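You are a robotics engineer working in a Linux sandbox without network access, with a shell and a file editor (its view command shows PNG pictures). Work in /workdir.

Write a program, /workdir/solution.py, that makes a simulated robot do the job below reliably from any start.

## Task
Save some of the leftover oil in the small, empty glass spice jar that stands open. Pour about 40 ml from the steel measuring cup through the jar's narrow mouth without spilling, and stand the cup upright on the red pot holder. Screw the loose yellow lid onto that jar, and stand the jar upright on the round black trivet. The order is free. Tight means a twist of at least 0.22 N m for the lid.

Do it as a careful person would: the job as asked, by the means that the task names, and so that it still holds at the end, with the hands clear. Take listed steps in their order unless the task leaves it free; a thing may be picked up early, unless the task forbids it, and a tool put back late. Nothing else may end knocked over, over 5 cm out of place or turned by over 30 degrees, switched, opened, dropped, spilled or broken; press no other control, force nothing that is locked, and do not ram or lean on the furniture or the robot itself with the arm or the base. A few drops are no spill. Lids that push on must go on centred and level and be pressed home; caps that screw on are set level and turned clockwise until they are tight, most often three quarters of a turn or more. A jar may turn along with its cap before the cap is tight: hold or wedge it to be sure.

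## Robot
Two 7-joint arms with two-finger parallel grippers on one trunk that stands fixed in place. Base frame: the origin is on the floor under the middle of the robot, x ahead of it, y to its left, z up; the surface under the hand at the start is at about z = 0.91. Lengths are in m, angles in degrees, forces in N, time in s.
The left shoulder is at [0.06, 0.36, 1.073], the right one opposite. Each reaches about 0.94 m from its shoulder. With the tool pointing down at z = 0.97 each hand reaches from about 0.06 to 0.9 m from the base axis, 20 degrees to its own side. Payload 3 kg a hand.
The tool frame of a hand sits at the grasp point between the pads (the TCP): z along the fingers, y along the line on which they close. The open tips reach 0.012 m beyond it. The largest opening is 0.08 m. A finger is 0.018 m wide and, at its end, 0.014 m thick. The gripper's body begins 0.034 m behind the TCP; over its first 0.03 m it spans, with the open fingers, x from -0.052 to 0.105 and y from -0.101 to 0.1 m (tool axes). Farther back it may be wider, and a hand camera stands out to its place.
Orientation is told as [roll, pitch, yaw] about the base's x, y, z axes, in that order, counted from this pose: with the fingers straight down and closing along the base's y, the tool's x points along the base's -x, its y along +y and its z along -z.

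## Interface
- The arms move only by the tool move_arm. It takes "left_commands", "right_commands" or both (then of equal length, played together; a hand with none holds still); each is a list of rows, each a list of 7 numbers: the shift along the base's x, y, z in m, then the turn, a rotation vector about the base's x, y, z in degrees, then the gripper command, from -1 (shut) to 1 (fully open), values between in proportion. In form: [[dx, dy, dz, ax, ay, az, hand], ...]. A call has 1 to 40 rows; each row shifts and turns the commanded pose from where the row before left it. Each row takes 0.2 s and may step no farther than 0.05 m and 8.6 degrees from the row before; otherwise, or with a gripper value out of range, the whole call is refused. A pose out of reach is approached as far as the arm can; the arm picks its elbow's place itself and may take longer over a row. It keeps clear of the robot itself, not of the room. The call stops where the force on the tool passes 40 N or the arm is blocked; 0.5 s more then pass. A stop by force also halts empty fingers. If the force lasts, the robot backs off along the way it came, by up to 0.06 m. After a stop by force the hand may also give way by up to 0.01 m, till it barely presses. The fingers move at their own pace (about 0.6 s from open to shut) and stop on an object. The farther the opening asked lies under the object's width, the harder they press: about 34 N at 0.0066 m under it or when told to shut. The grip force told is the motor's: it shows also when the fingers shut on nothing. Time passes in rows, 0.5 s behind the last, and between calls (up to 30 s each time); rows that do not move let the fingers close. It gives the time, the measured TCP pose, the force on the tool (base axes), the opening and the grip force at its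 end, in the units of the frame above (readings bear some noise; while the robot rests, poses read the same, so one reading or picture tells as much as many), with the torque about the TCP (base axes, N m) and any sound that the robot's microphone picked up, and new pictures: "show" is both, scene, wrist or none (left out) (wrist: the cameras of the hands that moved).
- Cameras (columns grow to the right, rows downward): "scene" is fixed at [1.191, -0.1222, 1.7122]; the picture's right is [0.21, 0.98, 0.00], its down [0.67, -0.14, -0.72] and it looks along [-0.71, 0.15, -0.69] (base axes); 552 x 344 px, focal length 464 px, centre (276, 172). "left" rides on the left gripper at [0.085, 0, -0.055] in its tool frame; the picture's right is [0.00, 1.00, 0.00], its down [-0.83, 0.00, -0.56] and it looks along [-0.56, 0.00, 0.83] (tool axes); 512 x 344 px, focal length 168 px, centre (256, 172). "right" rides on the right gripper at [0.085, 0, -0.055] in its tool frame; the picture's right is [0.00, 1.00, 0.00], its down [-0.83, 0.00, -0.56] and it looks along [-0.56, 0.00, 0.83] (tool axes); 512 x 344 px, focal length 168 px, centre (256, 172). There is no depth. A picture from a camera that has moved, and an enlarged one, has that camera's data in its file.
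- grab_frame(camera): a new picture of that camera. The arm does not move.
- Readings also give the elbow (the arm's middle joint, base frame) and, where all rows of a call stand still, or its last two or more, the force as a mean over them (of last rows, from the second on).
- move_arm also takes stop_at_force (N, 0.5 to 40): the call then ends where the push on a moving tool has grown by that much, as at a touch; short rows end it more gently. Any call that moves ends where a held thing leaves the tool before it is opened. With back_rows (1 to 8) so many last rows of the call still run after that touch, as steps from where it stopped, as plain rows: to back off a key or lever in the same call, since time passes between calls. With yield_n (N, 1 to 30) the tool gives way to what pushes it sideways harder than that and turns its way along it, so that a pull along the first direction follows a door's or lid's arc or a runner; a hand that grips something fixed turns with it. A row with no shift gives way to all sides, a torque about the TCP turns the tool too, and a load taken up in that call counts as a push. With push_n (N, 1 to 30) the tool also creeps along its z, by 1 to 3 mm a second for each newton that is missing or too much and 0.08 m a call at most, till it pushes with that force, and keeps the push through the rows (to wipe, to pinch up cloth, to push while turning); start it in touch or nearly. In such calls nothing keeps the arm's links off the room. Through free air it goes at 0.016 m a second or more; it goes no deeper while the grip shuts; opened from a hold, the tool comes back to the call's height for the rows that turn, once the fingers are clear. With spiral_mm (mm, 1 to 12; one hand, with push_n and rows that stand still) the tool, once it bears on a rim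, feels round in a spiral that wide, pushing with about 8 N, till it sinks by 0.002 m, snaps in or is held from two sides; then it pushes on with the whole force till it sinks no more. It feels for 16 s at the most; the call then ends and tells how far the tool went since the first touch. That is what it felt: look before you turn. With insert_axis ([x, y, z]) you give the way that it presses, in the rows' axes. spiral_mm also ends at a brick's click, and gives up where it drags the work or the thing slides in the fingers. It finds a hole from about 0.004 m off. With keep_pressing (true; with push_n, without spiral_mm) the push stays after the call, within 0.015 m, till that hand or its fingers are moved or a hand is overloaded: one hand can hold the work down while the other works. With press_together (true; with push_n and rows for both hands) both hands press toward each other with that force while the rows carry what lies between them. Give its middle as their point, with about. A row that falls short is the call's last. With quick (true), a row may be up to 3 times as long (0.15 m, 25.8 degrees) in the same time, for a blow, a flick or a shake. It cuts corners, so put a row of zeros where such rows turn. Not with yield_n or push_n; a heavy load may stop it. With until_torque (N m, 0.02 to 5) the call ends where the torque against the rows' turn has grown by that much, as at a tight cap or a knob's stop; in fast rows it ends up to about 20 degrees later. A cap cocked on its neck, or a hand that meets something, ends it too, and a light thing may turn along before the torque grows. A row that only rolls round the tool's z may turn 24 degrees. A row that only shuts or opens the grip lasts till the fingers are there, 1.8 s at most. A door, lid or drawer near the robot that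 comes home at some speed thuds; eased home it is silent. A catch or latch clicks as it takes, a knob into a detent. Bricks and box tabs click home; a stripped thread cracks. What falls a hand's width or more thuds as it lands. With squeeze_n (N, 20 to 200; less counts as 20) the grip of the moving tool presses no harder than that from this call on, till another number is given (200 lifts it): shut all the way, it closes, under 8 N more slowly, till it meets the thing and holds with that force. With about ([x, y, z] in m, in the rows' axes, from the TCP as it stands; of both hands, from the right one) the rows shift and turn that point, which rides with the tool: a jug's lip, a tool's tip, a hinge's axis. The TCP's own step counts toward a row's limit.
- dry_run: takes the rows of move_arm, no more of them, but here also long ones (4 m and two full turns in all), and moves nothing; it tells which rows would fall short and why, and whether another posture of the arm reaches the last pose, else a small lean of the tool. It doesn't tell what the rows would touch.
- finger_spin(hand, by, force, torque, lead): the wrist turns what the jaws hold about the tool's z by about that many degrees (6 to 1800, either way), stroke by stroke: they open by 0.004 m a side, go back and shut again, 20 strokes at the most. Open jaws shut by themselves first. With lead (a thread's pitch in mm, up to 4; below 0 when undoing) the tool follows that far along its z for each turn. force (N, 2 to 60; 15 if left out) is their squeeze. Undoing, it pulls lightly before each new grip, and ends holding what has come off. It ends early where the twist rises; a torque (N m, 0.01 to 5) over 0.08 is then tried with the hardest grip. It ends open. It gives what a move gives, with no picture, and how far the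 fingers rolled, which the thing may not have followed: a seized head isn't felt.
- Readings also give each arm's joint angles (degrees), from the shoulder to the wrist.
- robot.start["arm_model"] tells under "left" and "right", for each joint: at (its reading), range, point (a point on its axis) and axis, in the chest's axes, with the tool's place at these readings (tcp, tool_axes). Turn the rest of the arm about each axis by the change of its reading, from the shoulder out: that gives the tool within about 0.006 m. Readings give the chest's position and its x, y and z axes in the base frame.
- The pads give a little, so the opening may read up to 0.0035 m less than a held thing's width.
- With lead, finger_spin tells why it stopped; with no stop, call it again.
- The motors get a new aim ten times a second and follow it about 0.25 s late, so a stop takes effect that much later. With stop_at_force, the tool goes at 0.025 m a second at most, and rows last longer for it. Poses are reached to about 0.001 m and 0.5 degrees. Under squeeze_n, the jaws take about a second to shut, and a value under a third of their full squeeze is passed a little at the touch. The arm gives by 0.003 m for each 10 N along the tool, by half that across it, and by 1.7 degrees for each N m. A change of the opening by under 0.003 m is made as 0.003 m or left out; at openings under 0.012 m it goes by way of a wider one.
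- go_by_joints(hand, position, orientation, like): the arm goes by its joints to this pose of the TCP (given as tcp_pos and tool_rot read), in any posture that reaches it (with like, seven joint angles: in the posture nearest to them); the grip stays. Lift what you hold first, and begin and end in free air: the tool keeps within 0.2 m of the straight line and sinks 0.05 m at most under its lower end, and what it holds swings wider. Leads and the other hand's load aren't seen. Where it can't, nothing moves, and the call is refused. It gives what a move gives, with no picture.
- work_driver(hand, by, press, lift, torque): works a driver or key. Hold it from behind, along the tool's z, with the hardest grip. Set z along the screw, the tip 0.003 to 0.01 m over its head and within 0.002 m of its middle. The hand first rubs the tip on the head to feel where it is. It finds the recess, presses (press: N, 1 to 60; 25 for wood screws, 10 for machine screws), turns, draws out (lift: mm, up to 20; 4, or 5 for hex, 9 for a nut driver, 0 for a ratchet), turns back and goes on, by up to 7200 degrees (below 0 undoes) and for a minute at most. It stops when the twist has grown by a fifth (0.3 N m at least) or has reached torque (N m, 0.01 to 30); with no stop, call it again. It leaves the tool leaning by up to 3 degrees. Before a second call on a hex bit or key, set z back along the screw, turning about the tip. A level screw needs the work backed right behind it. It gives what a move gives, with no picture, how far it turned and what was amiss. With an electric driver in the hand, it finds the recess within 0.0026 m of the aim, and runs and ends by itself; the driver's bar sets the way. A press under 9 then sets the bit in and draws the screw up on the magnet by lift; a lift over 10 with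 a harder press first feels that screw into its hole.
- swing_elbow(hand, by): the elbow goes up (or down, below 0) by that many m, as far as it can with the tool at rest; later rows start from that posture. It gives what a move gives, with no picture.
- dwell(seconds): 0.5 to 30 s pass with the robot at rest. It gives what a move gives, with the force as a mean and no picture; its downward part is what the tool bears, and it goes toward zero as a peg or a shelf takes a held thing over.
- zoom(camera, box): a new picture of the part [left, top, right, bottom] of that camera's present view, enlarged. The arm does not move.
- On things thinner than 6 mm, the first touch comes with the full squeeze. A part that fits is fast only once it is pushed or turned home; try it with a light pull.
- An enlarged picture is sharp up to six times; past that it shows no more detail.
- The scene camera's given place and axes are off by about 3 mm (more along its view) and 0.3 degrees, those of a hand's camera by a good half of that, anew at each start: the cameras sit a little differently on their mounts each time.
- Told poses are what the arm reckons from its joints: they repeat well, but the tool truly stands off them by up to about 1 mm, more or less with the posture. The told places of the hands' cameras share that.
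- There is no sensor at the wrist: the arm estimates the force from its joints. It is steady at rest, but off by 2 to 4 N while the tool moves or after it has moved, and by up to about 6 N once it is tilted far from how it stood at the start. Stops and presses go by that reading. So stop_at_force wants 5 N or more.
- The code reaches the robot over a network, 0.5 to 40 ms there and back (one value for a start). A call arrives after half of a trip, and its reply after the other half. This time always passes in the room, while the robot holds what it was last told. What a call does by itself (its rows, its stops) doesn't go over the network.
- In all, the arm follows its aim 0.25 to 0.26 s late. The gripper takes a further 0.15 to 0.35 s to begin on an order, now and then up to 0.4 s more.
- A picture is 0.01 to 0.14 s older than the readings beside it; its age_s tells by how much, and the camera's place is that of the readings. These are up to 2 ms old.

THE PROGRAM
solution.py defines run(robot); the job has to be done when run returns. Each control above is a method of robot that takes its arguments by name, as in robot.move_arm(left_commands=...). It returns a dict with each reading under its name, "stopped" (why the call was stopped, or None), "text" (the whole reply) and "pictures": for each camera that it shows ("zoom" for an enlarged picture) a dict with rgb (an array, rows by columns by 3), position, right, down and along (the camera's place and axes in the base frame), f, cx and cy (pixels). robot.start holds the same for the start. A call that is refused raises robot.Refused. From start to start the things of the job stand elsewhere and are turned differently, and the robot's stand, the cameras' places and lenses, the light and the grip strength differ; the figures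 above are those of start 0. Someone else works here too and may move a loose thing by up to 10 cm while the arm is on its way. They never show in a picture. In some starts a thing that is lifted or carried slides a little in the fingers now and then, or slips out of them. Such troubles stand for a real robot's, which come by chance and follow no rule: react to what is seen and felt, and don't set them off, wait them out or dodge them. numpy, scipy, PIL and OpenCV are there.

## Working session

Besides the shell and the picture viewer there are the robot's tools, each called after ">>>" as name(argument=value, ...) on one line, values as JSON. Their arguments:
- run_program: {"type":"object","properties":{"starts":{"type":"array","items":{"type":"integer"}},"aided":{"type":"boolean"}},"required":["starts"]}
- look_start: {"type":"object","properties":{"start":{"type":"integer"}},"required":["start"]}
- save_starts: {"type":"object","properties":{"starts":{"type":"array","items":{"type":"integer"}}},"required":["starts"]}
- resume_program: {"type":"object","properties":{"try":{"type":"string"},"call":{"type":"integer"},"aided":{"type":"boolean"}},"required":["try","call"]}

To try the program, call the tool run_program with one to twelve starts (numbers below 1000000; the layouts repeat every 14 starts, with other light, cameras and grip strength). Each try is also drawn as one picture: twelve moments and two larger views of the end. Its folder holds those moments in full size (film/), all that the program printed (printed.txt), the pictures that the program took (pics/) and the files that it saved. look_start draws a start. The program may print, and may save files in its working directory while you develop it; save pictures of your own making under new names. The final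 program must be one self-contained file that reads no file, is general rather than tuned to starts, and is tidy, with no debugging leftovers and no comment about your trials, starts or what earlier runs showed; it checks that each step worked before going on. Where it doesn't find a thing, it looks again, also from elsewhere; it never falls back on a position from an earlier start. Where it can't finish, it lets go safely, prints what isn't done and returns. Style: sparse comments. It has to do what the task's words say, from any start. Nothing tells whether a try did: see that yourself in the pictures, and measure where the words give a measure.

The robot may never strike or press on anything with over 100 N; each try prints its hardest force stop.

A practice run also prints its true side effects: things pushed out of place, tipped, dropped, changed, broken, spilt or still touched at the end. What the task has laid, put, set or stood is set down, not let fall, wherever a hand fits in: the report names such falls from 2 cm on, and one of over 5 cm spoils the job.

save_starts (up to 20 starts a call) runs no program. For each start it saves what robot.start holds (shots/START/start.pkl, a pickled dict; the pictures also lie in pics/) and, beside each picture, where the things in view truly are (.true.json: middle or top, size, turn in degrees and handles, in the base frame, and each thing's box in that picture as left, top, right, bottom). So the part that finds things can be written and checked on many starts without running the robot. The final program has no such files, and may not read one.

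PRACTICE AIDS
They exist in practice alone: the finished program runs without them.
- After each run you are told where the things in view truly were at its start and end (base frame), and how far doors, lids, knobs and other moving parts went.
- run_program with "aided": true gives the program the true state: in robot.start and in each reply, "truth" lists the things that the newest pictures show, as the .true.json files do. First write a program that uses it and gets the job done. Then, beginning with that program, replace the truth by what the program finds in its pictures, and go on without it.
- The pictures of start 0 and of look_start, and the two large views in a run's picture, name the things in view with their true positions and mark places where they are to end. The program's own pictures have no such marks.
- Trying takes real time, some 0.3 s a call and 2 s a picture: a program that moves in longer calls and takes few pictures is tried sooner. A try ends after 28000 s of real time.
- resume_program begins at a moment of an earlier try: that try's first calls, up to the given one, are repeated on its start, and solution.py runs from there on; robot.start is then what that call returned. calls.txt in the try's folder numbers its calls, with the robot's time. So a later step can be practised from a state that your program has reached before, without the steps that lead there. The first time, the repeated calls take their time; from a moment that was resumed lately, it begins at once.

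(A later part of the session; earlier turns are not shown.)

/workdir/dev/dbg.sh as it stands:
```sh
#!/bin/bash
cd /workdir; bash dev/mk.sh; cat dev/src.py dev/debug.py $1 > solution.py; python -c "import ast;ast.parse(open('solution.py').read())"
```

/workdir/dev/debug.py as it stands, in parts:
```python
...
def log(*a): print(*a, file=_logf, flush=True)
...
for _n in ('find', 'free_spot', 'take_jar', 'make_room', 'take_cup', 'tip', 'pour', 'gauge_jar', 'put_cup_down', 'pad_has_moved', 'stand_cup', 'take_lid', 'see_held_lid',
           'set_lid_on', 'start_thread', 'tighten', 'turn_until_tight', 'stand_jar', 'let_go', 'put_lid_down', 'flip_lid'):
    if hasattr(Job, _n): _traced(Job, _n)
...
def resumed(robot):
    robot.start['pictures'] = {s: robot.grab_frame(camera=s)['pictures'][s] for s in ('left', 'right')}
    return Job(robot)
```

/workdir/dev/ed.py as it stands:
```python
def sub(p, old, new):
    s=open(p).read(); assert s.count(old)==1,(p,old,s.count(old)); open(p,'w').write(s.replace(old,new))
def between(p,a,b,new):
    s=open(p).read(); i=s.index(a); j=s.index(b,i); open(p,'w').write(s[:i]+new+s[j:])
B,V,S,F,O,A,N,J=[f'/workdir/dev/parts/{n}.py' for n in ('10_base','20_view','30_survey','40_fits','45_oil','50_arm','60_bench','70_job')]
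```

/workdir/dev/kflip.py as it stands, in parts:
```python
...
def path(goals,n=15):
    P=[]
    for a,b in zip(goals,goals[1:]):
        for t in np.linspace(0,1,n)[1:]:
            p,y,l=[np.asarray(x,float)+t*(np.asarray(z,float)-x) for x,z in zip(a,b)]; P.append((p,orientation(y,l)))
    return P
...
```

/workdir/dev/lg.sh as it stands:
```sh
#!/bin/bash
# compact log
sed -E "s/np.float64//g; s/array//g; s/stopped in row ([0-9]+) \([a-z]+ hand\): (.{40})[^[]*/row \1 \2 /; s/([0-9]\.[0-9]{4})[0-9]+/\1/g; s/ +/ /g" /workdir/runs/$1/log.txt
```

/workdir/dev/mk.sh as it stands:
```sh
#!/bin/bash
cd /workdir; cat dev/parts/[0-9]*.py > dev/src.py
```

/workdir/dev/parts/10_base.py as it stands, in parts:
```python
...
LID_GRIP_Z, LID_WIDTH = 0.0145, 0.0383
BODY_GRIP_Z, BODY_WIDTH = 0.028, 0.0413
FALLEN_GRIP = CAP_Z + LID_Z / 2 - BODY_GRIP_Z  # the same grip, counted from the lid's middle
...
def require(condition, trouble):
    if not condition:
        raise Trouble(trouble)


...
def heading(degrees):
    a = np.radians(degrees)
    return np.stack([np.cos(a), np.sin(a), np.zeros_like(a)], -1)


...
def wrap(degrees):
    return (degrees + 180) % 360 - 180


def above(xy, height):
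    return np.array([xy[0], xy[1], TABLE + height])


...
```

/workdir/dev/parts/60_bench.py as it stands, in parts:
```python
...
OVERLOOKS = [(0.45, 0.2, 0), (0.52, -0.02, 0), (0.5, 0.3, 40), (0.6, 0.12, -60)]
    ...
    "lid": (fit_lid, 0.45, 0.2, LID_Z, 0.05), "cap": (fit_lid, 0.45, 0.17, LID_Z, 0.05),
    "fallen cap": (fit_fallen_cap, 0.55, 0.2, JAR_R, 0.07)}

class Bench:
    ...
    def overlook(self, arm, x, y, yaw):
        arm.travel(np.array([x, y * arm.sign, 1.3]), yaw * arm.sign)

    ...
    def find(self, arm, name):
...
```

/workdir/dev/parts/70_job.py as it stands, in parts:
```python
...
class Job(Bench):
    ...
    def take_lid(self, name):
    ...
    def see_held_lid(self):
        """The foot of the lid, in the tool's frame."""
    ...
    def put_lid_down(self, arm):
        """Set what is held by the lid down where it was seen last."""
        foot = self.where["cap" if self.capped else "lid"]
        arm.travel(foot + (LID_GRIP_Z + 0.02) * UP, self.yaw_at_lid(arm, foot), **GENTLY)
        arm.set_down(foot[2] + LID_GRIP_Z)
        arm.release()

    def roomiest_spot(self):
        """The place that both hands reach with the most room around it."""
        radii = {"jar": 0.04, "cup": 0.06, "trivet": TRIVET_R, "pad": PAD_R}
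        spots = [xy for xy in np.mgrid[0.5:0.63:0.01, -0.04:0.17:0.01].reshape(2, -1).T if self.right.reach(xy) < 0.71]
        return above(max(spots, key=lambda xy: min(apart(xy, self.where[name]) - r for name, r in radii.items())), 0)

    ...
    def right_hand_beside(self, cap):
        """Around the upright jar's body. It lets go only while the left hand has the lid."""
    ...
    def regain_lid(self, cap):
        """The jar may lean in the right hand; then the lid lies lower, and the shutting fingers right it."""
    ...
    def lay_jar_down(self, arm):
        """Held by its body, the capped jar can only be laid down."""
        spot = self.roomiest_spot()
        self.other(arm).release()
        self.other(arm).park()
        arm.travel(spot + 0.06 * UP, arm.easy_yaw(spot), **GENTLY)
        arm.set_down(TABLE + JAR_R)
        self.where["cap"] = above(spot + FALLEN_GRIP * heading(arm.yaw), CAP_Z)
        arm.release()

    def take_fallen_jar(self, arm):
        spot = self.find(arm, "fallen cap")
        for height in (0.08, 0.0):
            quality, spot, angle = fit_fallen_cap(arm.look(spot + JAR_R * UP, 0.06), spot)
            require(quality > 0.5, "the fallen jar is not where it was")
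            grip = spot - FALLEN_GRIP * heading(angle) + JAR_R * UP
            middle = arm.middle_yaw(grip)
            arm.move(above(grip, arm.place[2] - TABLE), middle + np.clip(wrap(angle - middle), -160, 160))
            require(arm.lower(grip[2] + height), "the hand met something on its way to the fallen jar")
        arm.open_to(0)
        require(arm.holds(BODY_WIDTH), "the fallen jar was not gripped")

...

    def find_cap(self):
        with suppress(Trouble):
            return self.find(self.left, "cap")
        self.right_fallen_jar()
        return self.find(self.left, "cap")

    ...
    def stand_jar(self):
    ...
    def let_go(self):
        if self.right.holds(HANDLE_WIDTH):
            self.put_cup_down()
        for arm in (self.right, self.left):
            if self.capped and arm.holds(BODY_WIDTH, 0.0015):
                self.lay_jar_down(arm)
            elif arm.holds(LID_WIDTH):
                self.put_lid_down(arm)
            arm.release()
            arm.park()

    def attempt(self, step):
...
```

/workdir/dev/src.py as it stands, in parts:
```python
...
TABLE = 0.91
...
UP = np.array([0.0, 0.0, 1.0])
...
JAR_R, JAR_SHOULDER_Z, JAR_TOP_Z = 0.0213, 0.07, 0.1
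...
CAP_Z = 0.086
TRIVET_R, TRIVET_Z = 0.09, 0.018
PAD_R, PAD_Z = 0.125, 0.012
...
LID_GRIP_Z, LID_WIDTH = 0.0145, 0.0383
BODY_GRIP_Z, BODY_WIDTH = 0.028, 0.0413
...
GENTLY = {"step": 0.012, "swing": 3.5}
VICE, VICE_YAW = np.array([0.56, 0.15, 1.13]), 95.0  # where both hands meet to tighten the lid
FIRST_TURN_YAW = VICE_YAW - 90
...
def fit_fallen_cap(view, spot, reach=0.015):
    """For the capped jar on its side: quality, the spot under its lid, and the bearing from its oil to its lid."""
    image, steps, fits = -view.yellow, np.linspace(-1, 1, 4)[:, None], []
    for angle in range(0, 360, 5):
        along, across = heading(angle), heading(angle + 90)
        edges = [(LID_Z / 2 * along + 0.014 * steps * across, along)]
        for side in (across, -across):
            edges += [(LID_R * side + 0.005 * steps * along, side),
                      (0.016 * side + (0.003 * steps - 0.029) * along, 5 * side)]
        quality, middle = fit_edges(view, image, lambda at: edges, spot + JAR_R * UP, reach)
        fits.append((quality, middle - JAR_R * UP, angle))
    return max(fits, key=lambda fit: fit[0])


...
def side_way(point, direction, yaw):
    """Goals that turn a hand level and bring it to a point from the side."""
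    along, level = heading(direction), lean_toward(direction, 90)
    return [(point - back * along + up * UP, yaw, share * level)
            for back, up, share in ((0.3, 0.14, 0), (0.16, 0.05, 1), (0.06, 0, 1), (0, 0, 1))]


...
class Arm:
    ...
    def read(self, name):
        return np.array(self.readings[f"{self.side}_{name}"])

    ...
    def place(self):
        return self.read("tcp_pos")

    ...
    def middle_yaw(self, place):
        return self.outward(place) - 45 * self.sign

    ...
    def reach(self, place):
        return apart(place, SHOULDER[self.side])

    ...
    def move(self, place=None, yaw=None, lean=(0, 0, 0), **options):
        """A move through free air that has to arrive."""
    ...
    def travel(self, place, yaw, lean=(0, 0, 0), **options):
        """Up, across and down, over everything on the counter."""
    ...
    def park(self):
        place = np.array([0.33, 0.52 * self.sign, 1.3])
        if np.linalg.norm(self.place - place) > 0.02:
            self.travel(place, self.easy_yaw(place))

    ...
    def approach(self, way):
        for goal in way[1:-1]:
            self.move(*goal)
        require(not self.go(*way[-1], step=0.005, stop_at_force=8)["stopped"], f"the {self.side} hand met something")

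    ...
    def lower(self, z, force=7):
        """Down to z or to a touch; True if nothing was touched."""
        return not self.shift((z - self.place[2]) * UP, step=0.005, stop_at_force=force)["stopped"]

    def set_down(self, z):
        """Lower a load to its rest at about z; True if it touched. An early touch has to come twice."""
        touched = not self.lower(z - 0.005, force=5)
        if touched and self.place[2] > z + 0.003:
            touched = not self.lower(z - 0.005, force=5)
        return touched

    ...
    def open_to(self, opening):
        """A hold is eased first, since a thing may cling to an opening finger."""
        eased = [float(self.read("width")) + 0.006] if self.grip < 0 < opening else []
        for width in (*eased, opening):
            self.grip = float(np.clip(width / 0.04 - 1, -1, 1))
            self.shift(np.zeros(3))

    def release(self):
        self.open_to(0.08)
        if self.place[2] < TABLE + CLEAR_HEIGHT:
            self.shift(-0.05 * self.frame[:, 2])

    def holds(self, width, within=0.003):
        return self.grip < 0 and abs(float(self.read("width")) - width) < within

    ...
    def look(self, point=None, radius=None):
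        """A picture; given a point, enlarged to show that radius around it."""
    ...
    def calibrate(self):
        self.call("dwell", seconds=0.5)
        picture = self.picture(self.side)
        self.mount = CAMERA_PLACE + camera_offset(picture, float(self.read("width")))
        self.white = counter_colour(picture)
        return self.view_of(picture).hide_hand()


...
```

```bash
cd /workdir; python - <<'EOF'
import sys; sys.path.insert(0,'dev')
from ed import *
sub(N,'(fit_fallen_cap, 0.55, 0.2, JAR_R, 0.07)','(fit_fallen_cap, 0.55, 0.17, JAR_R, 0.07)')
sub(B,'BODY_GRIP_Z, BODY_WIDTH = 0.028, 0.0413','BODY_GRIP_Z, BODY_WIDTH = 0.028, 0.0418')
sub(J,'arm.holds(BODY_WIDTH, 0.0015)','arm.holds(BODY_WIDTH, 0.002)')
sub(J,'''        self.where["cap"] = above(spot + FALLEN_GRIP * heading(arm.yaw), CAP_Z)
''','''        self.where["fallen cap"] = spot + FALLEN_GRIP * heading(arm.yaw)
''')
between(J,'''    def take_fallen_jar(self, arm):''','''    def find_cap''','''    def fallen_grip(self, arm):
        spot = self.where["fallen cap"]
        quality, spot, angle = fit_fallen_cap(arm.look(spot + JAR_R * UP, 0.06), spot)
        require(quality > 0.5, "the fallen jar is not where it was")
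        grip = spot - FALLEN_GRIP * heading(angle) + JAR_R * UP
        middle = arm.middle_yaw(grip)
        return grip, middle + np.clip(wrap(angle - middle), -160, 160)

    def take_fallen_jar(self, arm):
        for height in (0.08, 0.0):
            grip, yaw = self.fallen_grip(arm)
            arm.move(above(grip, arm.place[2] - TABLE), yaw)
            require(arm.lower(grip[2] + height), "the hand met something on its way to the fallen jar")
        arm.open_to(0)
        require(arm.holds(BODY_WIDTH), "the fallen jar was not gripped")

    def right_fallen_jar(self):
        """The right hand picks it up and turns it upright; the left one takes it over by the lid."""
        left, right = self.left, self.right
        self.where.setdefault("fallen cap", above(self.where["cap"], 0))
        self.find(left, "fallen cap")
        if right.reach(self.fallen_grip(left)[0]) > 0.73:
            self.take_fallen_jar(left)
            self.lay_jar_down(left)
        self.find(right, "fallen cap")
        self.take_fallen_jar(right)
        cap = VICE - LID_GRIP_Z * UP
        with self.right_hand_beside(cap):
            require(self.regain_lid(cap), "the fallen jar was not handed over")
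        self.where["cap"] = self.roomiest_spot() + CAP_Z * UP
        self.put_lid_down(left)

''')
sub('/workdir/dev/debug.py',"'flip_lid'):","'flip_lid', 'find_cap', 'right_fallen_jar', 'take_fallen_jar', 'fallen_grip', 'lay_jar_down', 'regain_lid'):")
EOF
cat > dev/p_fall.py <<'EOF'


def run(robot):
    job = resumed(robot); L, R = job.left, job.right
    L.open_to(0.08); R.open_to(0.08); L.park(); R.park()
    for arm in (L, R): job.overlook(arm, *OVERLOOKS[0])
    L.calibrate(); R.calibrate()
    job.where.update(jar=above([.629, .002], 0), cup=above([.63, -.3], PAD_Z), pad=above([.63, -.29], 0), trivet=above([.786, .239], 0), lid=above([.57, .12], 0), cap=above([.629, .002], CAP_Z))
    job.capped = True; job.in_jar = 40
    print(job.attempt(job.cap_jar), job.attempt(job.stand_jar)); job.let_go()
EOF
bash dev/dbg.sh dev/p_fall.py
```

```text
(no output)
```

>>> resume_program(try="049_start260007", call=335)

```text
start 260007: the program ran to its end; ended at 722 s after 83 calls; force stops 0; side effects: none; picture: runs/051_start260007/film.png
truly, at the start (base frame, m): measuring cup middle [0.485, -0.022, 0.936], turned -90.0 degrees; paprika jar middle [0.629, 0.002, 0.96], turned 162.0 degrees; pot holder middle [0.63, -0.29, 0.916], turned 90.0 degrees; trivet top [0.786, 0.239, 0.928], turned -107.0 degrees; lid middle [0.59, -0.43, 1.004], turned 90.0 degrees; oregano jar middle [0.59, -0.43, 0.96], turned 90.0 degrees; lid middle [0.57, 0.12, 0.919], turned 90.0 degrees; salt shaker middle [0.58, -0.57, 0.954], turned 90.0 degrees
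truly, at the end (base frame, m): measuring cup middle [0.647, -0.261, 0.947], turned 75.0 degrees; paprika jar middle [0.779, 0.237, 0.978], turned 14.0 degrees; pot holder middle [0.63, -0.29, 0.916], turned 90.0 degrees; trivet top [0.786, 0.239, 0.928], turned -107.0 degrees; pepper mill middle [0.53, -0.65, 1.0], turned 90.0 degrees; lid middle [0.59, -0.43, 1.004], turned 90.0 degrees; salt shaker middle [0.58, -0.57, 0.954], turned 90.0 degrees; oregano jar middle [0.59, -0.43, 0.96], turned 90.0 degrees
truly, parts that move: kitchen timer's dial turns from 0 (shut) to 355 (open) degrees: 0 at the start, 0 to 0 on the way, 0 at the end
The lid is turned on with about 0.62 N m.
True True
```

View /workdir/runs/051_start260007/film.png

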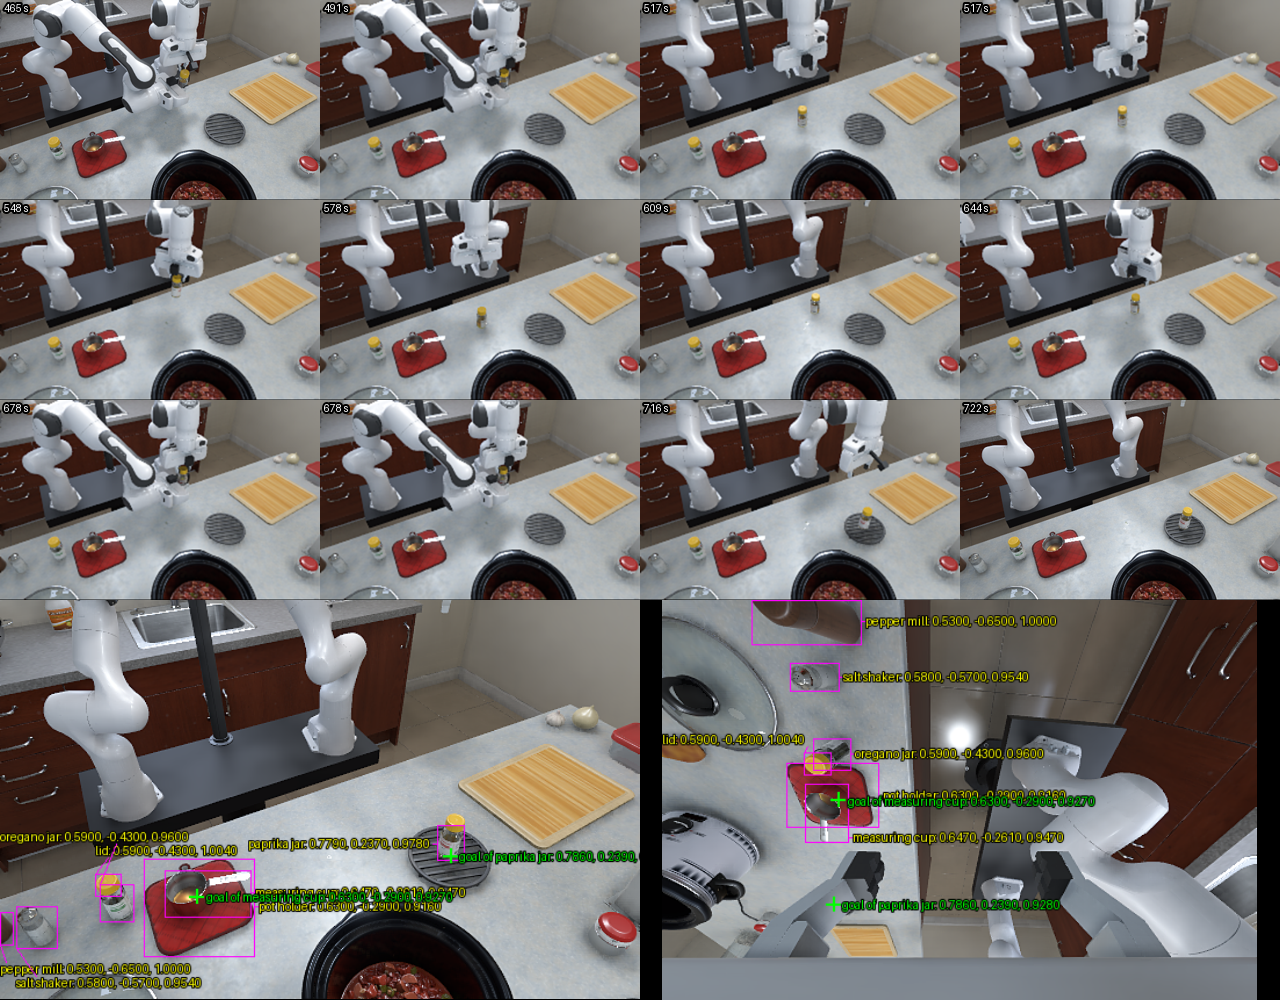

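```bash
cd /workdir; bash dev/lg.sh 051_start260007 | cut -c1-170 | head -60
```

```text
 . left open_to [0.08] {} at [0.3301 0.5196 1.3003] yaw -106.4 w 0.0800 g 0.0 F [-1.7 -0.1 0.6] Tz -0.06 -0.03 t=610
 . right open_to [0.08] {} at [ 0.3309 -0.5196 1.2994] yaw 95.4 w 0.0800 g 0.1 F [ 0.4 -2. 0.7] Tz -0.06 -0.04 t=611
 ~ swing left [ -27 -40 -1 121 -1 98 -135] -> [ 20 -22 1 108 0 94 21] [0.4498 0.2001 1.3001] yaw -0 want 0 t=616
 ~ swing right [ -27 -40 -1 121 -1 98 -124] -> [ 21 -22 1 108 0 94 21] [ 0.45 -0.2005 1.2997] yaw 0 want 0 t=620
>> find_cap []
>> find ['cap']
 ~ swing right [ 21 -22 0 108 0 94 22] -> [-31 -40 0 121 0 98 -30] [ 0.3296 -0.5204 1.2998] yaw -0 want -0 t=626
 ~ swing left [ 20 -22 1 108 0 94 22] -> [ 32 5 3 90 0 83 -157] [0.5456 0.0203 1.2101] yaw -192 want -192 t=632
[001] t=634 look left inspect at [0.5465 0.0197 1.1657] yaw -192 q [ 31 5 3 97 0 76 -157] elb [0.15 0.3 1.38] {}
 fit_lid [0.04] -> (0.0268, ([0.6698, 0.0176, 0.996 ]))
[002] t=636 look left inspect at [0.5858 0.0316 1.1659] yaw -189 q [ 30 10 2 90 0 78 -156] elb [0.18 0.29 1.37] {}
 fit_lid [0.04] -> (0.0337, ([ 0.6882, -0.0227, 0.996 ]))
[003] t=637 look left guesses at [0.5858 0.0316 1.1659] yaw -189 q [ 30 10 2 90 0 78 -156] elb [0.18 0.29 1.37] {}
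 candidates ['cap'] -> [(0.4302, ([0.595, 0.095])), (0.0783, ([ 0.5025, -0.02 ])), (0.0083, ([ 0.6725, -0.06 ]))]
[004] t=640 look left inspect at [0.5103 0.1043 1.1659] yaw -186 q [ 28 -8 1 113 0 74 -156] elb [0.09 0.34 1.4 ] {}
 fit_lid [0.04] -> (0.9001, ([0.5849, 0.1046, 0.996 ]))
<< find [0.5849 0.1046 0.996 ]
<< find_cap [0.5849 0.1046 0.996 ]
>> take_lid ['cap']
[005] t=645 look left take_lid at [0.5853 0.1048 1.1107] yaw -66 q [ 24 4 1 106 0 68 -40] elb [0.16 0.31 1.38] {}
 fit_lid [] -> (0.8821, ([0.5834, 0.1051, 0.996 ]))
 . left lower [1.0455] {} at [0.583 0.1045 1.0459] yaw -66.0 w 0.0800 g 0.1 F [0.1 1.6 0.3] Tz 0.25 0.06 t=649
[006] t=650 look left take_lid at [0.5831 0.1045 1.0457] yaw -66 q [ 23 7 2 113 0 59 -39] elb [0.17 0.31 1.38] {}
 fit_lid [] -> (0.9227, ([0.5835, 0.1049, 0.996 ]))
 . left lower [1.0105] {} at [0.5836 0.1051 1.0102] yaw -66.0 w 0.0800 g 0.1 F [-1.6 -0.8 1. ] Tz 0.23 0.07 t=653
 . left open_to [0.0] {} at [0.5835 0.1052 1.0107] yaw -66.0 w 0.0384 g 29.2 F [-1.7 -1.2 -0.2] Tz 0.19 0.05 t=655
>> tighten []
>> see_held_lid []
[007] t=662 look left see_held_lid at [0.5599 0.1494 1.1306] yaw 5 q [ 21 -3 1 113 0 69 27] elb [0.12 0.33 1.39] {}
 fit_lid [0.01] -> (0.7822, ([0.5604, 0.1495, 1.1159]))
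<< see_held_lid [-0.0005 -0. 0.0147]
 ~ swing right [-31 -40 0 121 0 98 -30] -> [ 16 0 5 97 0 82 -73] [ 0.5859 -0.1503 1.2104] yaw 95 want 95 t=665
 . right open_to [0.0] {} at [0.5608 0.1496 1.0585] yaw 94.8 w 0.0426 g 28.6 F [ 1.9 -1.1 2.2] Tz 0.03 -0.14 t=676
>> turn_until_tight [(0.135)]
 . left roll [-4.0, 2.0] {} at [0.5592 0.1495 1.1306] yaw 1.6 w 0.0384 g 29.3 F [-5.6 -0.6 -1.5] Tz 0.46 -0.49 t=677
 . left roll [-4.0, 2.0] {} at [0.5591 0.1496 1.1307] yaw -1.9 w 0.0384 g 28.9 F [-2.6 0.8 -2.1] Tz 0.66 -0.6 t=678
 . left roll [-4.0, 2.0] {} at [0.5595 0.1502 1.1305] yaw -6.2 w 0.0384 g 28.7 F [-2.1 3.5 -1.9] Tz 0.31 -0.28 t=679
 . left roll [-4.0, 2.0] {} at [0.5597 0.1508 1.1303] yaw -9.7 w 0.0384 g 29.0 F [-0.9 2.4 -3. ] Tz 0.68 -0.65 t=680
 . left roll [-4.0, 2.0] {} at [0.5592 0.1503 1.1302] yaw -13.3 w 0.0384 g 29.0 F [-1.8 3.3 -3.2] Tz 0.88 -0.64 t=680
<< turn_until_tight True
>> regain_lid []
<< regain_lid True
 . right open_to [0.08] {} at [0.5603 0.1493 1.0582] yaw 95.3 w 0.0797 g 0.2 F [ 2.4 -0.2 2.1] Tz 0.04 0.13 t=683
>> stand_jar []
>> find ['trivet']
 ~ swing right [ 18 0 2 98 0 80 -73] -> [ -27 -40 -1 121 -1 98 -123] [ 0.3306 -0.5198 1.3003] yaw 95 want 95 t=693
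[008] t=696 look left inspect at [0.7404 0.2465 1.1696] yaw -15 q [ 16 26 -10 67 4 86 -7] elb [0.27 0.31 1.32] {}
 candidates ['trivet'] -> [(0.5248, ([0.7875, 0.2375])), (0.1088, ([0.745 , 0.1225])), (0.1065, ([0.74, 0.21]))]
<< find [0.7875 0.2375 0.91 ]
[009] t=701 look left stand_jar at [0.7801 0.2387 1.0586] yaw -15 q [15 35 -9 69 5 75 -7] elb [0.3 0.3 1.28] {}
 candidates ['trivet'] -> [(0.5459, ([0.7825, 0.2425])), (0.1959, ([0.7075, 0.1675])), (0.1474, ([0.7125, 0.2975]))]
>> see_held_lid []
[010] t=702 look left see_held_lid at [0.7801 0.2387 1.0586] yaw -15 q [15 35 -9 69 5 75 -7] elb [0.3 0.3 1.28] {}
 fit_lid [0.01] -> (0.7816, ([0.7804, 0.2386, 1.0432]))
<< see_held_lid [-0.0003 0. 0.0154]
 !! left move_arm row 7 the force on the tool changed by as much [] [0.78 0.2383 1.0293] 0.0384
 . left lower [1.0244] {'force': 5} at [0.78 0.2383 1.0293] yaw -14.7 w 0.0384 g 29.0 F [-0.6 0. 0.8] Tz 0.28 0.09 t=704
 . left open_to [0.08] {} at [0.78 0.2383 1.0292] yaw -14.7 w 0.0800 g 0.1 F [-0.9 -0.3 0.1] Tz 0.25 0.09 t=707
>> find ['trivet']
[011] t=710 look left inspect at [0.7411 0.2451 1.1705] yaw -15 q [15 26 -8 67 4 86 -7] elb [0.27 0.31 1.32] {}
```

```bash
cd /workdir; tail -2 runs/051_start260007/calls.txt; cat > dev/p_fall.py <<'EOF'


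def lay_at(job, arm, xy, angle, z=0.0):
    spot = above(xy, z); middle = arm.middle_yaw(spot)
    arm.travel(spot + 0.06 * UP, middle + np.clip(wrap(angle - middle), -160, 160), **GENTLY)
    arm.set_down(spot[2] + JAR_R); yaw = arm.yaw; arm.release(); arm.park()
    return spot + FALLEN_GRIP * heading(yaw)

def run(robot):
    job = resumed(robot); L, R = job.left, job.right
    for arm in (L, R): job.overlook(arm, *OVERLOOKS[0])
    L.calibrate(); R.calibrate()
    job.where.update(jar=above([.629, .002], 0), cup=above([.63, -.3], PAD_Z), pad=above([.63, -.29], 0), trivet=above([.786, .239], 0), lid=above([.57, .12], 0), cap=above([.779, .237], CAP_Z + TRIVET_Z))
    job.capped = True; job.in_jar = 40
    for xy, angle, z in CASES:
        log('=== CASE', xy, angle)
        try:
            job.find_cap(); job.take_lid('cap')
            L.travel(VICE, FIRST_TURN_YAW, **GENTLY)
            way = side_way(L.place + L.frame @ job.see_held_lid() + (BODY_GRIP_Z - CAP_Z) * UP, VICE_YAW, VICE_YAW)
            R.travel(*way[0]); R.approach(way); R.open_to(0); L.release(); L.park()
            if R.reach(np.array(xy)) < 0.73:
                lay_at(job, R, xy, angle, z)
            else:
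                job.where['fallen cap'] = lay_at(job, R, [0.58, 0.05], 60)
                job.find(L, 'fallen cap'); job.take_fallen_jar(L); lay_at(job, L, xy, angle, z)
        except Trouble as t:
            print('setup trouble', t); job.let_go(); continue
        job.where.pop('fallen cap', None); job.where['cap'] = above(xy, CAP_Z)
        t0 = L.readings['time']
        print(xy, angle, job.attempt(job.stand_jar), round(L.readings['time'] - t0)); job.let_go()
CASES = [([0.56, 0.12], 150, 0), ([0.6, 0.0], -100, 0), ([0.62, 0.28], -60, 0), ([0.76, 0.24], 20, TRIVET_Z)]
EOF
bash dev/dbg.sh dev/p_fall.py
```

```text
417 721.7 s go_by_joints
418 722.4 s move_arm
```

>>> resume_program(try="051_start260007", call=418)

```text
start 260007: the program ran to its end; ended at 2447 s after 1291 calls; force stops 0; side effects: spice jar tipped; picture: runs/052_start260007/film.png
truly, at the start (base frame, m): measuring cup middle [0.485, -0.022, 0.936], turned -90.0 degrees; paprika jar middle [0.629, 0.002, 0.96], turned 162.0 degrees; pot holder middle [0.63, -0.29, 0.916], turned 90.0 degrees; trivet top [0.786, 0.239, 0.928], turned -107.0 degrees; lid middle [0.59, -0.43, 1.004], turned 90.0 degrees; oregano jar middle [0.59, -0.43, 0.96], turned 90.0 degrees; lid middle [0.57, 0.12, 0.919], turned 90.0 degrees; salt shaker middle [0.58, -0.57, 0.954], turned 90.0 degrees
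truly, at the end (base frame, m): measuring cup middle [0.647, -0.261, 0.947], turned 75.0 degrees; paprika jar middle [0.602, -0.022, 0.932], turned -171.0 degrees; pot holder middle [0.63, -0.29, 0.916], turned 90.0 degrees; trivet top [0.786, 0.239, 0.928], turned -107.0 degrees; pepper mill middle [0.53, -0.65, 1.0], turned 90.0 degrees; lid middle [0.59, -0.43, 1.004], turned 90.0 degrees; salt shaker middle [0.58, -0.57, 0.954], turned 90.0 degrees; oregano jar middle [0.59, -0.43, 0.96], turned 90.0 degrees
truly, parts that move: kitchen timer's dial turns from 0 (shut) to 355 (open) degrees: 0 at the start, 0 to 0 on the way, 0 at the end; heat dial turns from 0 (shut) to 180 (open) degrees: 0 at the start, 0 to 0 on the way, 0 at the end
[0.56, 0.12] 150 True 196
Trouble: the fallen jar was not gripped.
Trouble: the fallen jar was not gripped.
Trouble: the fallen jar was not gripped.
Trouble: the fallen jar was not gripped.
Trouble: the fallen jar was not gripped.
Trouble: the fallen jar was not gripped.
Trouble: the fallen jar was not gripped.
Trouble: the fallen jar was not gripped.
[0.6, 0.0] -100 False 1078
setup trouble the fallen jar was not gripped
setup trouble the fallen jar was not gripped
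```

```bash
cd /workdir; bash dev/lg.sh 052_start260007 | grep -v -E "swing|candidates" | awk '/=== CASE/{n++} n==1' | cut -c1-150 | sed -n '28,100p' | grep -v -E "^(>>|<<) find"; echo ......;  bash dev/lg.sh 052_start260007 | grep -v -E "swing|candidates" | awk '/=== CASE/{n++} n==2' | grep -B12 -m1 -A2 "TROUBLE the fallen jar was not gripped" | cut -c1-170
```

```text
[006] t=825 look left inspect at [0.645 0.1282 1.1655] yaw 5 q [16 12 5 88 -1 79 28] elb [0.2 0.31 1.36] {}
 fit_lid [0.04] -> (0.1604, ([0.5574, 0.1232, 0.996 ]))
[007] t=826 look left inspect at [0.6425 0.131 1.1665] yaw 5 q [16 11 5 89 0 78 27] elb [0.2 0.31 1.37] {}
 fit_lid [0.04] -> (0.1665, ([0.5566, 0.1244, 0.996 ]))
[008] t=828 look left guesses at [0.6425 0.131 1.1665] yaw 5 q [16 11 5 89 0 78 27] elb [0.2 0.31 1.37] {}
[009] t=830 look left inspect at [0.6344 0.1252 1.1656] yaw 5 q [17 11 5 90 -1 79 28] elb [0.19 0.31 1.37] {}
 fit_lid [0.04] -> (0.1790, ([0.5111, 0.1328, 0.996 ]))
[010] t=832 look left inspect at [0.5955 0.1405 1.1663] yaw 5 q [ 16 2 5 100 0 76 27] elb [0.15 0.32 1.38] {}
 fit_lid [0.04] -> (0.2038, ([0.5098, 0.1384, 0.996 ]))
[011] t=835 look left guesses at [0.4497 0.2004 1.2994] yaw -0 q [ 16 -22 4 108 1 94 20] elb [0.01 0.37 1.4 ] {}
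[012] t=838 look left guesses at [ 0.5208 -0.0193 1.3006] yaw 0 q [40 10 -1 70 0 98 39] elb [0.17 0.27 1.37] {}
[013] t=842 look left inspect at [0.5577 0.1658 1.1663] yaw 0 q [ 30 -5 -9 110 0 74 21] elb [0.11 0.34 1.39] {}
 fit_lid [0.04] -> (0.1802, ([0.501, 0.147, 0.996]))
[014] t=843 look left inspect at [0.5856 0.1468 1.1653] yaw 0 q [ 30 0 -8 103 0 75 22] elb [0.14 0.33 1.39] {}
 fit_lid [0.04] -> (0.2095, ([0.5072, 0.1413, 0.996 ]))
[015] t=845 look left inspect at [0.5933 0.1179 1.166 ] yaw 0 q [31 4 -7 99 0 76 24] elb [0.15 0.31 1.38] {}
 fit_lid [0.04] -> (0.2083, ([0.5101, 0.1367, 0.996 ]))
[016] t=847 look left inspect at [0.5947 0.1363 1.1668] yaw 0 q [ 30 3 -8 100 0 76 22] elb [0.15 0.32 1.38] {}
 fit_lid [0.04] -> (0.2099, ([0.509 , 0.1384, 0.996 ]))
[017] t=849 look left inspect at [0.6243 0.0777 1.1656] yaw 0 q [32 12 -6 87 1 79 25] elb [0.19 0.29 1.36] {}
 fit_lid [0.04] -> (0.1736, ([0.5521, 0.1125, 0.996 ]))
[018] t=852 look left inspect at [0.6383 0.1128 1.1661] yaw 0 q [29 12 -7 88 1 79 22] elb [0.19 0.3 1.36] {}
 fit_lid [0.04] -> (0.2214, ([0.5109, 0.1322, 0.996 ]))
[019] t=856 look left guesses at [0.4999 0.2997 1.3002] yaw 40 q [ 7 -18 0 104 0 94 47] elb [0.04 0.36 1.4 ] {}
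[020] t=860 look left guesses at [0.6004 0.1205 1.2999] yaw -60 q [ 18 9 6 72 -1 98 -35] elb [0.18 0.31 1.37] {}
[021] t=863 look left inspect at [0.5475 0.0815 1.1664] yaw -60 q [ 20 0 9 104 0 75 -30] elb [0.13 0.32 1.39] {}
 fit_lid [0.04] -> (0.2056, ([0.5082, 0.145 , 0.996 ]))
[022] t=865 look left inspect at [0.551 0.072 1.1657] yaw -60 q [ 20 1 9 103 0 75 -29] elb [0.14 0.32 1.39] {}
 fit_lid [0.04] -> (0.2146, ([0.5088, 0.1426, 0.996 ]))
[023] t=867 look left inspect at [0.5898 0.0537 1.1658] yaw -60 q [ 27 9 2 93 0 78 -29] elb [0.17 0.3 1.37] {}
 fit_lid [0.04] -> (0.2332, ([0.5172, 0.1376, 0.996 ]))
[024] t=870 look left inspect at [0.5594 0.0639 1.1659] yaw -60 q [ 27 3 2 100 0 76 -29] elb [0.15 0.31 1.38] {}
 fit_lid [0.04] -> (0.2110, ([0.51 , 0.1394, 0.996 ]))
[025] t=872 look left inspect at [0.4907 0.0065 1.1667] yaw -60 q [ 32 -1 7 105 0 75 -20] elb [0.12 0.31 1.39] {}
 fit_lid [0.04] -> (0.1318, ([0.489 , 0.1146, 0.996 ]))
[026] t=874 look left inspect at [0.5315 0.0411 1.1657] yaw -60 q [ 29 1 4 103 0 75 -25] elb [0.13 0.31 1.39] {}
 fit_lid [0.04] -> (0.2078, ([0.5055, 0.1376, 0.996 ]))
TROUBLE the cap was not found
>> right_fallen_jar []
[027] t=877 look left inspect at [0.6022 0.0467 1.0801] yaw -60 q [ 26 13 3 100 0 66 -29] elb [0.19 0.29 1.36] {}
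 fit_fallen_cap [0.04] -> (0.5028, ([0.5489, 0.1229, 0.91 ]), 335)
[028] t=881 look left inspect at [0.5917 0.0483 1.0793] yaw -60 q [ 27 11 3 102 -1 66 -28] elb [0.19 0.29 1.37] {}
 fit_fallen_cap [0.04] -> (0.4958, ([0.5249, 0.136 , 0.91 ]), 140)
[029] t=884 look left guesses at [0.5916 0.0483 1.0793] yaw -60 q [ 27 11 3 102 -1 66 -28] elb [0.19 0.29 1.37] {}
[030] t=886 look left inspect at [0.5995 0.04 1.0807] yaw -60 q [ 27 13 3 99 0 66 -28] elb [0.19 0.28 1.36] {}
 fit_fallen_cap [0.04] -> (0.5217, ([0.5255, 0.1356, 0.91 ]), 140)
[031] t=890 look left inspect at [0.5685 0.0616 1.0799] yaw -60 q [ 26 6 3 108 0 64 -29] elb [0.16 0.3 1.38] {}
 fit_fallen_cap [0.04] -> (0.8292, ([0.4931, 0.1496, 0.91 ]), 155)
>> fallen_grip []
[032] t=894 look left fallen_grip at [0.5685 0.0616 1.0799] yaw -60 q [ 26 6 3 108 0 64 -29] elb [0.16 0.3 1.38] {}
 fit_fallen_cap [] -> (0.8223, ([0.4931, 0.1497, 0.91 ]), 155)
<< fallen_grip (([0.5538, 0.1214, 0.9313]), (-204.9999))
[033] t=904 look right inspect at [0.4194 0.1069 1.0803] yaw 209 q [ 51 6 1 108 0 64 -157] elb [ 0.13 -0.27 1.38] {}
 fit_fallen_cap [0.04] -> (0.8976, ([0.496 , 0.1479, 0.91 ]), 150)
>> take_fallen_jar []
>> fallen_grip []
[034] t=908 look right fallen_grip at [0.4195 0.1068 1.0803] yaw 209 q [ 51 6 1 108 0 64 -157] elb [ 0.13 -0.27 1.38] {}
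 fit_fallen_cap [] -> (0.9172, ([0.4962, 0.1478, 0.91 ]), 150)
<< fallen_grip (([0.5542, 0.1143, 0.9313]), (150.0))
 . right lower [1.0113] {} at [0.5538 0.1142 1.0111] yaw 150.5 w 0.0800 g 0.1 F [ 0.6 -1.1 1.8] Tz 0.13 0.02 t=914
>> fallen_grip []
[035] t=915 look right fallen_grip at [0.5539 0.1143 1.0115] yaw 150 q [ 47 27 -4 89 2 63 -107] elb [ 0.21 -0.2 1.32] {}
 fit_fallen_cap [] -> (0.7419, ([0.5034, 0.1443, 0.91 ]), 150)
<< fallen_grip (([0.5614, 0.1108, 0.9313]), (150.0))
 . right lower [0.9313] {} at [0.5617 0.1108 0.9311] yaw 149.9 w 0.0800 g 0.1 F [ 1. -0.8 1.2] Tz 0.12 -0.01 t=920
 . right open_to [0.0] {} at [0.5613 0.1108 0.9311] yaw 149.9 w 0.0416 g 29.1 F [ 0.6 -1.1 1. ] Tz 0.12 -0.04 t=922
......
>> take_fallen_jar []
>> fallen_grip []
[075] t=1207 look right fallen_grip at [ 0.5263 -0.0794 1.0798] yaw 188 q [ 24 0 6 118 0 62 -157] elb [ 0.13 -0.32 1.39] {}
 fit_fallen_cap [] -> (0.8943, ([ 0.6092, -0.0661, 0.91 ]), 280)
<< fallen_grip (([ 0.5976, -0.0001, 0.9313]), (-79.9999))
 . right lower [1.0113] {} at [ 0.5976 -0.0002 1.0112] yaw -80.1 w 0.0800 g 0.0 F [ 2. -1.2 2. ] Tz 0.17 -0.12 t=1219
>> fallen_grip []
[076] t=1220 look right fallen_grip at [ 0.5978 -0.0001 1.0115] yaw -80 q [ 41 20 -8 100 3 59 111] elb [ 0.21 -0.24 1.34] {}
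 fit_fallen_cap [] -> (0.7084, ([ 0.6084, -0.0604, 0.91 ]), 100)
<< fallen_grip (([ 0.62 , -0.1264, 0.9313]), (100.0))
 . right lower [0.9313] {} at [ 0.6199 -0.1264 0.9306] yaw 99.8 w 0.0800 g 0.1 F [ 0.8 -1.1 -0.7] Tz 0.1 -0.11 t=1231
 . right open_to [0.0] {} at [ 0.6198 -0.1264 0.9311] yaw 99.8 w 0.0000 g 22.6 F [ 1.1 -0.6 -0.8] Tz 0.1 -0.15 t=1232
TROUBLE the fallen jar was not gripped
>> let_go []
 . right open_to [0.08] {} at [ 0.6198 -0.1264 0.9311] yaw 99.8 w 0.0800 g 0.1 F [ 1.2 -0.8 -0.8] Tz 0.1 -0.15 t=1235
```

```bash
cd /workdir; python - <<'EOF'
import sys; sys.path.insert(0,'dev')
from ed import *
between(J,'''    def fallen_grip(self, arm):''','''    def find_cap''','''    def fallen_grip(self, arm):
        spot = self.find(arm, "fallen cap")
        _, spot, angle = fit_fallen_cap(arm.look(spot + JAR_R * UP, 0.06), spot)
        return spot - FALLEN_GRIP * heading(angle) + JAR_R * UP, angle

    def take_fallen_jar(self, arm):
        grip, angle = self.fallen_grip(arm)
        middle = arm.middle_yaw(grip)
        arm.travel(grip + 0.08 * UP, middle + np.clip(wrap(angle - middle), -160, 160))
        require(arm.lower(grip[2]), "the hand met something on its way to the fallen jar")
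        arm.open_to(0)
        require(arm.holds(BODY_WIDTH), "the fallen jar was not gripped")

    def right_fallen_jar(self):
        """The right hand picks it up and turns it upright; the left one takes it over by the lid."""
        left, right = self.left, self.right
        self.where.setdefault("fallen cap", above(self.where["cap"], 0))
        if right.reach(self.fallen_grip(left)[0]) > 0.73:
            self.take_fallen_jar(left)
            self.lay_jar_down(left)
        self.take_fallen_jar(right)
        cap = VICE - LID_GRIP_Z * UP
        with self.right_hand_beside(cap):
            require(self.regain_lid(cap), "the fallen jar was not handed over")
        self.where["cap"] = self.roomiest_spot() + CAP_Z * UP
        self.put_lid_down(left)

''')
sub(F,'''"""For the capped jar on its side: quality, the spot under its lid, and the bearing from its oil to its lid."""''','''"""For the capped jar on its side, seen from above: quality, the spot under the lid, and where the lid points."""''')
s=open('dev/p_fall.py').read()
s=s.replace("job.find(L, 'fallen cap'); job.take_fallen_jar(L)","job.take_fallen_jar(L)").replace("([0.56, 0.12], 150, 0), ","")
s=s.replace("print(xy, angle, job.attempt(job.stand_jar), round(L.readings['time'] - t0)); job.let_go()","""try: job.stand_jar(); print(xy, angle, 'ok', round(L.readings['time'] - t0))
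        except Trouble as t: print(xy, angle, 'trouble', t); job.let_go(); return""")
open('dev/p_fall.py','w').write(s)
EOF
bash dev/lg.sh 052_start260007 | awk '/=== CASE/{n++} n==1' | grep -A22 ">> regain_lid" | cut -c1-170 | head -30; bash dev/dbg.sh dev/p_fall.py
```

```text
>> regain_lid []
 . left open_to [0.08] {} at [0.3301 0.5193 1.2994] yaw -60.1 w 0.0794 g 0.1 F [-1.3 1.2 1.7] Tz 0.15 -0.11 t=936
[036] t=940 look left regain_lid at [0.5604 0.1504 1.23 ] yaw 5 q [-41 -7 60 99 6 84 23] elb [0.11 0.31 1.39] {}
 fit_lid [0.03] -> (0.5721, ([0.5617, 0.1578, 1.1155]))
 . left lower [1.1272] {} at [0.5617 0.1569 1.1272] yaw 5.2 w 0.0794 g 0.1 F [-1.5 0.9 0.6] Tz 0.32 -0.13 t=943
 . left open_to [0.0] {} at [0.5597 0.1511 1.1274] yaw 5.1 w 0.0381 g 29.5 F [-1.9 2.8 4.1] Tz 0.1 -0.09 t=946
<< regain_lid True
>> regain_lid []
<< regain_lid True
 . right open_to [0.08] {} at [0.56 0.1509 1.0577] yaw 94.9 w 0.0800 g 0.1 F [ 1.4 -2.7 0.1] Tz 0.14 -0.12 t=948
>> put_lid_down []
 . left lower [1.0055] {'force': 5} at [0.4996 0.1595 1.0054] yaw 5.6 w 0.0381 g 28.7 F [-0.8 -0.5 1.3] Tz 0.2 -0.07 t=959
 . left open_to [0.08] {} at [0.4996 0.1596 1.0058] yaw 5.6 w 0.0800 g 0.1 F [-0.8 -0.8 1.2] Tz 0.12 -0.08 t=962
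>> find ['cap']
 ~ swing right [ 38 0 -16 98 0 80 -73] -> [ -27 -40 -1 121 -1 98 -124] [ 0.3298 -0.5205 1.2995] yaw 95 want 95 t=967
[037] t=970 look left inspect at [0.5844 0.1681 1.166 ] yaw 6 q [-45 -2 64 105 1 75 24] elb [0.13 0.33 1.39] {}
 fit_lid [0.04] -> (0.8826, ([0.4974, 0.1623, 0.996 ]))
<< find [0.4974 0.1623 0.996 ]
<< find_cap [0.4974 0.1623 0.996 ]
>> take_lid ['cap']
 ~ swing left [-45 -2 64 105 1 75 24] -> [ 23 -14 1 114 0 80 30] [0.4976 0.1625 1.21 ] yaw 6 want 6 t=974
[038] t=976 look left take_lid at [0.4975 0.1619 1.1104] yaw 6 q [ 22 -13 1 127 0 65 29] elb [0.07 0.36 1.4 ] {}
 fit_lid [] -> (0.8909, ([0.4973, 0.1623, 0.996 ]))
 . left lower [1.0455] {} at [0.4968 0.162 1.0451] yaw 5.8 w 0.0800 g 0.0 F [-0.3 -1.3 1.2] Tz 0.19 -0.01 t=980
[039] t=981 look left take_lid at [0.4967 0.1621 1.0452] yaw 6 q [ 22 -9 1 133 0 56 29] elb [0.08 0.35 1.4 ] {}
 fit_lid [] -> (0.9210, ([0.4969, 0.1628, 0.996 ]))
 . left lower [1.0105] {} at [0.4974 0.163 1.0109] yaw 5.8 w 0.0800 g 0.0 F [-0.7 1.5 -0.2] Tz 0.15 -0.01 t=984
 . left open_to [0.0] {} at [0.4973 0.163 1.0107] yaw 5.8 w 0.0381 g 29.0 F [-0.7 1.3 -0.4] Tz 0.15 -0.01 t=986
>> find ['trivet']
[040] t=990 look left inspect at [0.7408 0.2449 1.17 ] yaw 6 q [12 26 -4 68 1 85 14] elb [0.27 0.32 1.32] {}
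```

>>> resume_program(try="051_start260007", call=418)

```text
start 260007: the program ran to its end; ended at 1291 s after 391 calls; force stops 0; side effects: spice jar tipped; picture: runs/053_start260007/film.png
truly, at the start (base frame, m): measuring cup middle [0.485, -0.022, 0.936], turned -90.0 degrees; paprika jar middle [0.629, 0.002, 0.96], turned 162.0 degrees; pot holder middle [0.63, -0.29, 0.916], turned 90.0 degrees; trivet top [0.786, 0.239, 0.928], turned -107.0 degrees; lid middle [0.59, -0.43, 1.004], turned 90.0 degrees; oregano jar middle [0.59, -0.43, 0.96], turned 90.0 degrees; lid middle [0.57, 0.12, 0.919], turned 90.0 degrees; salt shaker middle [0.58, -0.57, 0.954], turned 90.0 degrees
truly, at the end (base frame, m): measuring cup middle [0.647, -0.261, 0.947], turned 75.0 degrees; paprika jar middle [0.608, 0.277, 0.932], turned -152.0 degrees; pot holder middle [0.63, -0.29, 0.916], turned 90.0 degrees; trivet top [0.786, 0.239, 0.928], turned -107.0 degrees; lid middle [0.55, -0.75, 1.087], turned 90.0 degrees; pepper mill middle [0.53, -0.65, 1.0], turned 90.0 degrees; lid middle [0.59, -0.43, 1.004], turned 90.0 degrees; salt shaker middle [0.58, -0.57, 0.954], turned 90.0 degrees; oregano jar middle [0.59, -0.43, 0.96], turned 90.0 degrees; hot sauce bottle middle [0.55, -0.75, 1.001], turned 90.0 degrees
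truly, parts that move: kitchen timer's dial turns from 0 (shut) to 355 (open) degrees: 0 at the start, 0 to 0 on the way, 0 at the end
[0.6, 0.0] -100 ok 247
[0.62, 0.28] -60 trouble stopped in row 6 (left hand): the held thing left the tool
```

```bash
cd /workdir; bash dev/lg.sh 053_start260007 | grep -v -E "swing|candidates|fit_lid|left inspect|guesses" | awk '/=== CASE/{n++} n==2' | tail -32 | cut -c1-190;  bash dev/lg.sh 053_start260007 | grep -A6 -m1 ">> regain_lid" | cut -c1-170
```

```text
>> stand_jar []
>> find ['trivet']
<< find [0.7875 0.24 0.91 ]
>> find_cap []
>> find ['cap']
TROUBLE the cap was not found
>> right_fallen_jar []
>> fallen_grip []
>> find ['fallen cap']
 fit_fallen_cap [0.04] -> (0.4942, ([0.643 , 0.2453, 0.91 ]), 115)
 fit_fallen_cap [0.04] -> (0.8236, ([0.6537, 0.222 , 0.91 ]), 300)
<< find [0.6537 0.222 0.91 ]
[077] t=1259 look left fallen_grip at [0.6853 0.1715 1.0804] yaw -60 q [ 19 18 -2 92 0 69 -43] elb [0.23 0.31 1.35] {}
 fit_fallen_cap [] -> (0.8627, ([0.6536, 0.2219, 0.91 ]), 300)
<< fallen_grip (([0.6201, 0.2799, 0.9313]), 300)
>> take_fallen_jar []
>> fallen_grip []
>> find ['fallen cap']
 fit_fallen_cap [0.04] -> (0.8281, ([0.6535, 0.2234, 0.91 ]), 300)
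<< find [0.6535 0.2234 0.91 ]
[079] t=1268 look left fallen_grip at [0.5692 0.2117 1.0798] yaw -173 q [ 12 -3 3 121 0 62 -157] elb [0.12 0.34 1.39] {}
 fit_fallen_cap [] -> (0.8460, ([0.6536, 0.2234, 0.91 ]), 300)
<< fallen_grip (([0.6201, 0.2814, 0.9313]), 300)
 . left lower [0.9313] {} at [0.6202 0.2814 0.9306] yaw -59.9 w 0.0800 g 0.0 F [-0.8 0.4 0.4] Tz 0.27 0.04 t=1277
 . left open_to [0.0] {} at [0.6202 0.2814 0.9306] yaw -60.2 w 0.0413 g 28.8 F [-1.4 -0.7 0.9] Tz 0.21 0.04 t=1279
>> lay_jar_down []
 . right open_to [0.08] {} at [ 0.3302 -0.5193 1.2999] yaw 60.0 w 0.0800 g 0.1 F [ 2.3 -1. -0.6] Tz 0.2 0.03 t=1280
 !! left move_arm row 6 the held thing left the tool; the comman ['stopped in row 6 (left hand): the held thing left the tool; the commanded pose is now the measured one'] [0.6201 0.281 0.99
TROUBLE stopped in row 6 (left hand): the held thing left the tool
>> let_go []
 . right open_to [0.08] {} at [ 0.3302 -0.5193 1.2999] yaw 60.0 w 0.0800 g 0.1 F [ 2.3 -1.1 -0.7] Tz 0.06 0.04 t=1282
 . left open_to [0.08] {} at [0.6201 0.281 0.9971] yaw -60.1 w 0.0797 g 0.1 F [-1.1 -0.2 1.1] Tz 0.05 0.04 t=1285
>> regain_lid []
 . left open_to [0.08] {} at [0.3308 0.5195 1.3001] yaw -129.4 w 0.0794 g 0.2 F [-1.7 1.5 -0.9] Tz 0.04 0.28 t=990
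[038] t=995 look left regain_lid at [0.5599 0.1498 1.2292] yaw 5 q [-69 -27 74 98 26 89 7] elb [0.09 0.21 1.36] {}
 fit_lid [0.03] -> (0.8245, ([0.5578, 0.1551, 1.1155]))
 . left lower [1.1281] {} at [0.5576 0.1556 1.1281] yaw 4.9 w 0.0794 g 0.0 F [-1.8 1.4 0.7] Tz 0.2 -0.03 t=998
 . left open_to [0.0] {} at [0.5601 0.1501 1.1283] yaw 4.9 w 0.0384 g 28.9 F [-1.7 2.1 1.9] Tz 0.02 -0.06 t=1001
<< regain_lid True
```

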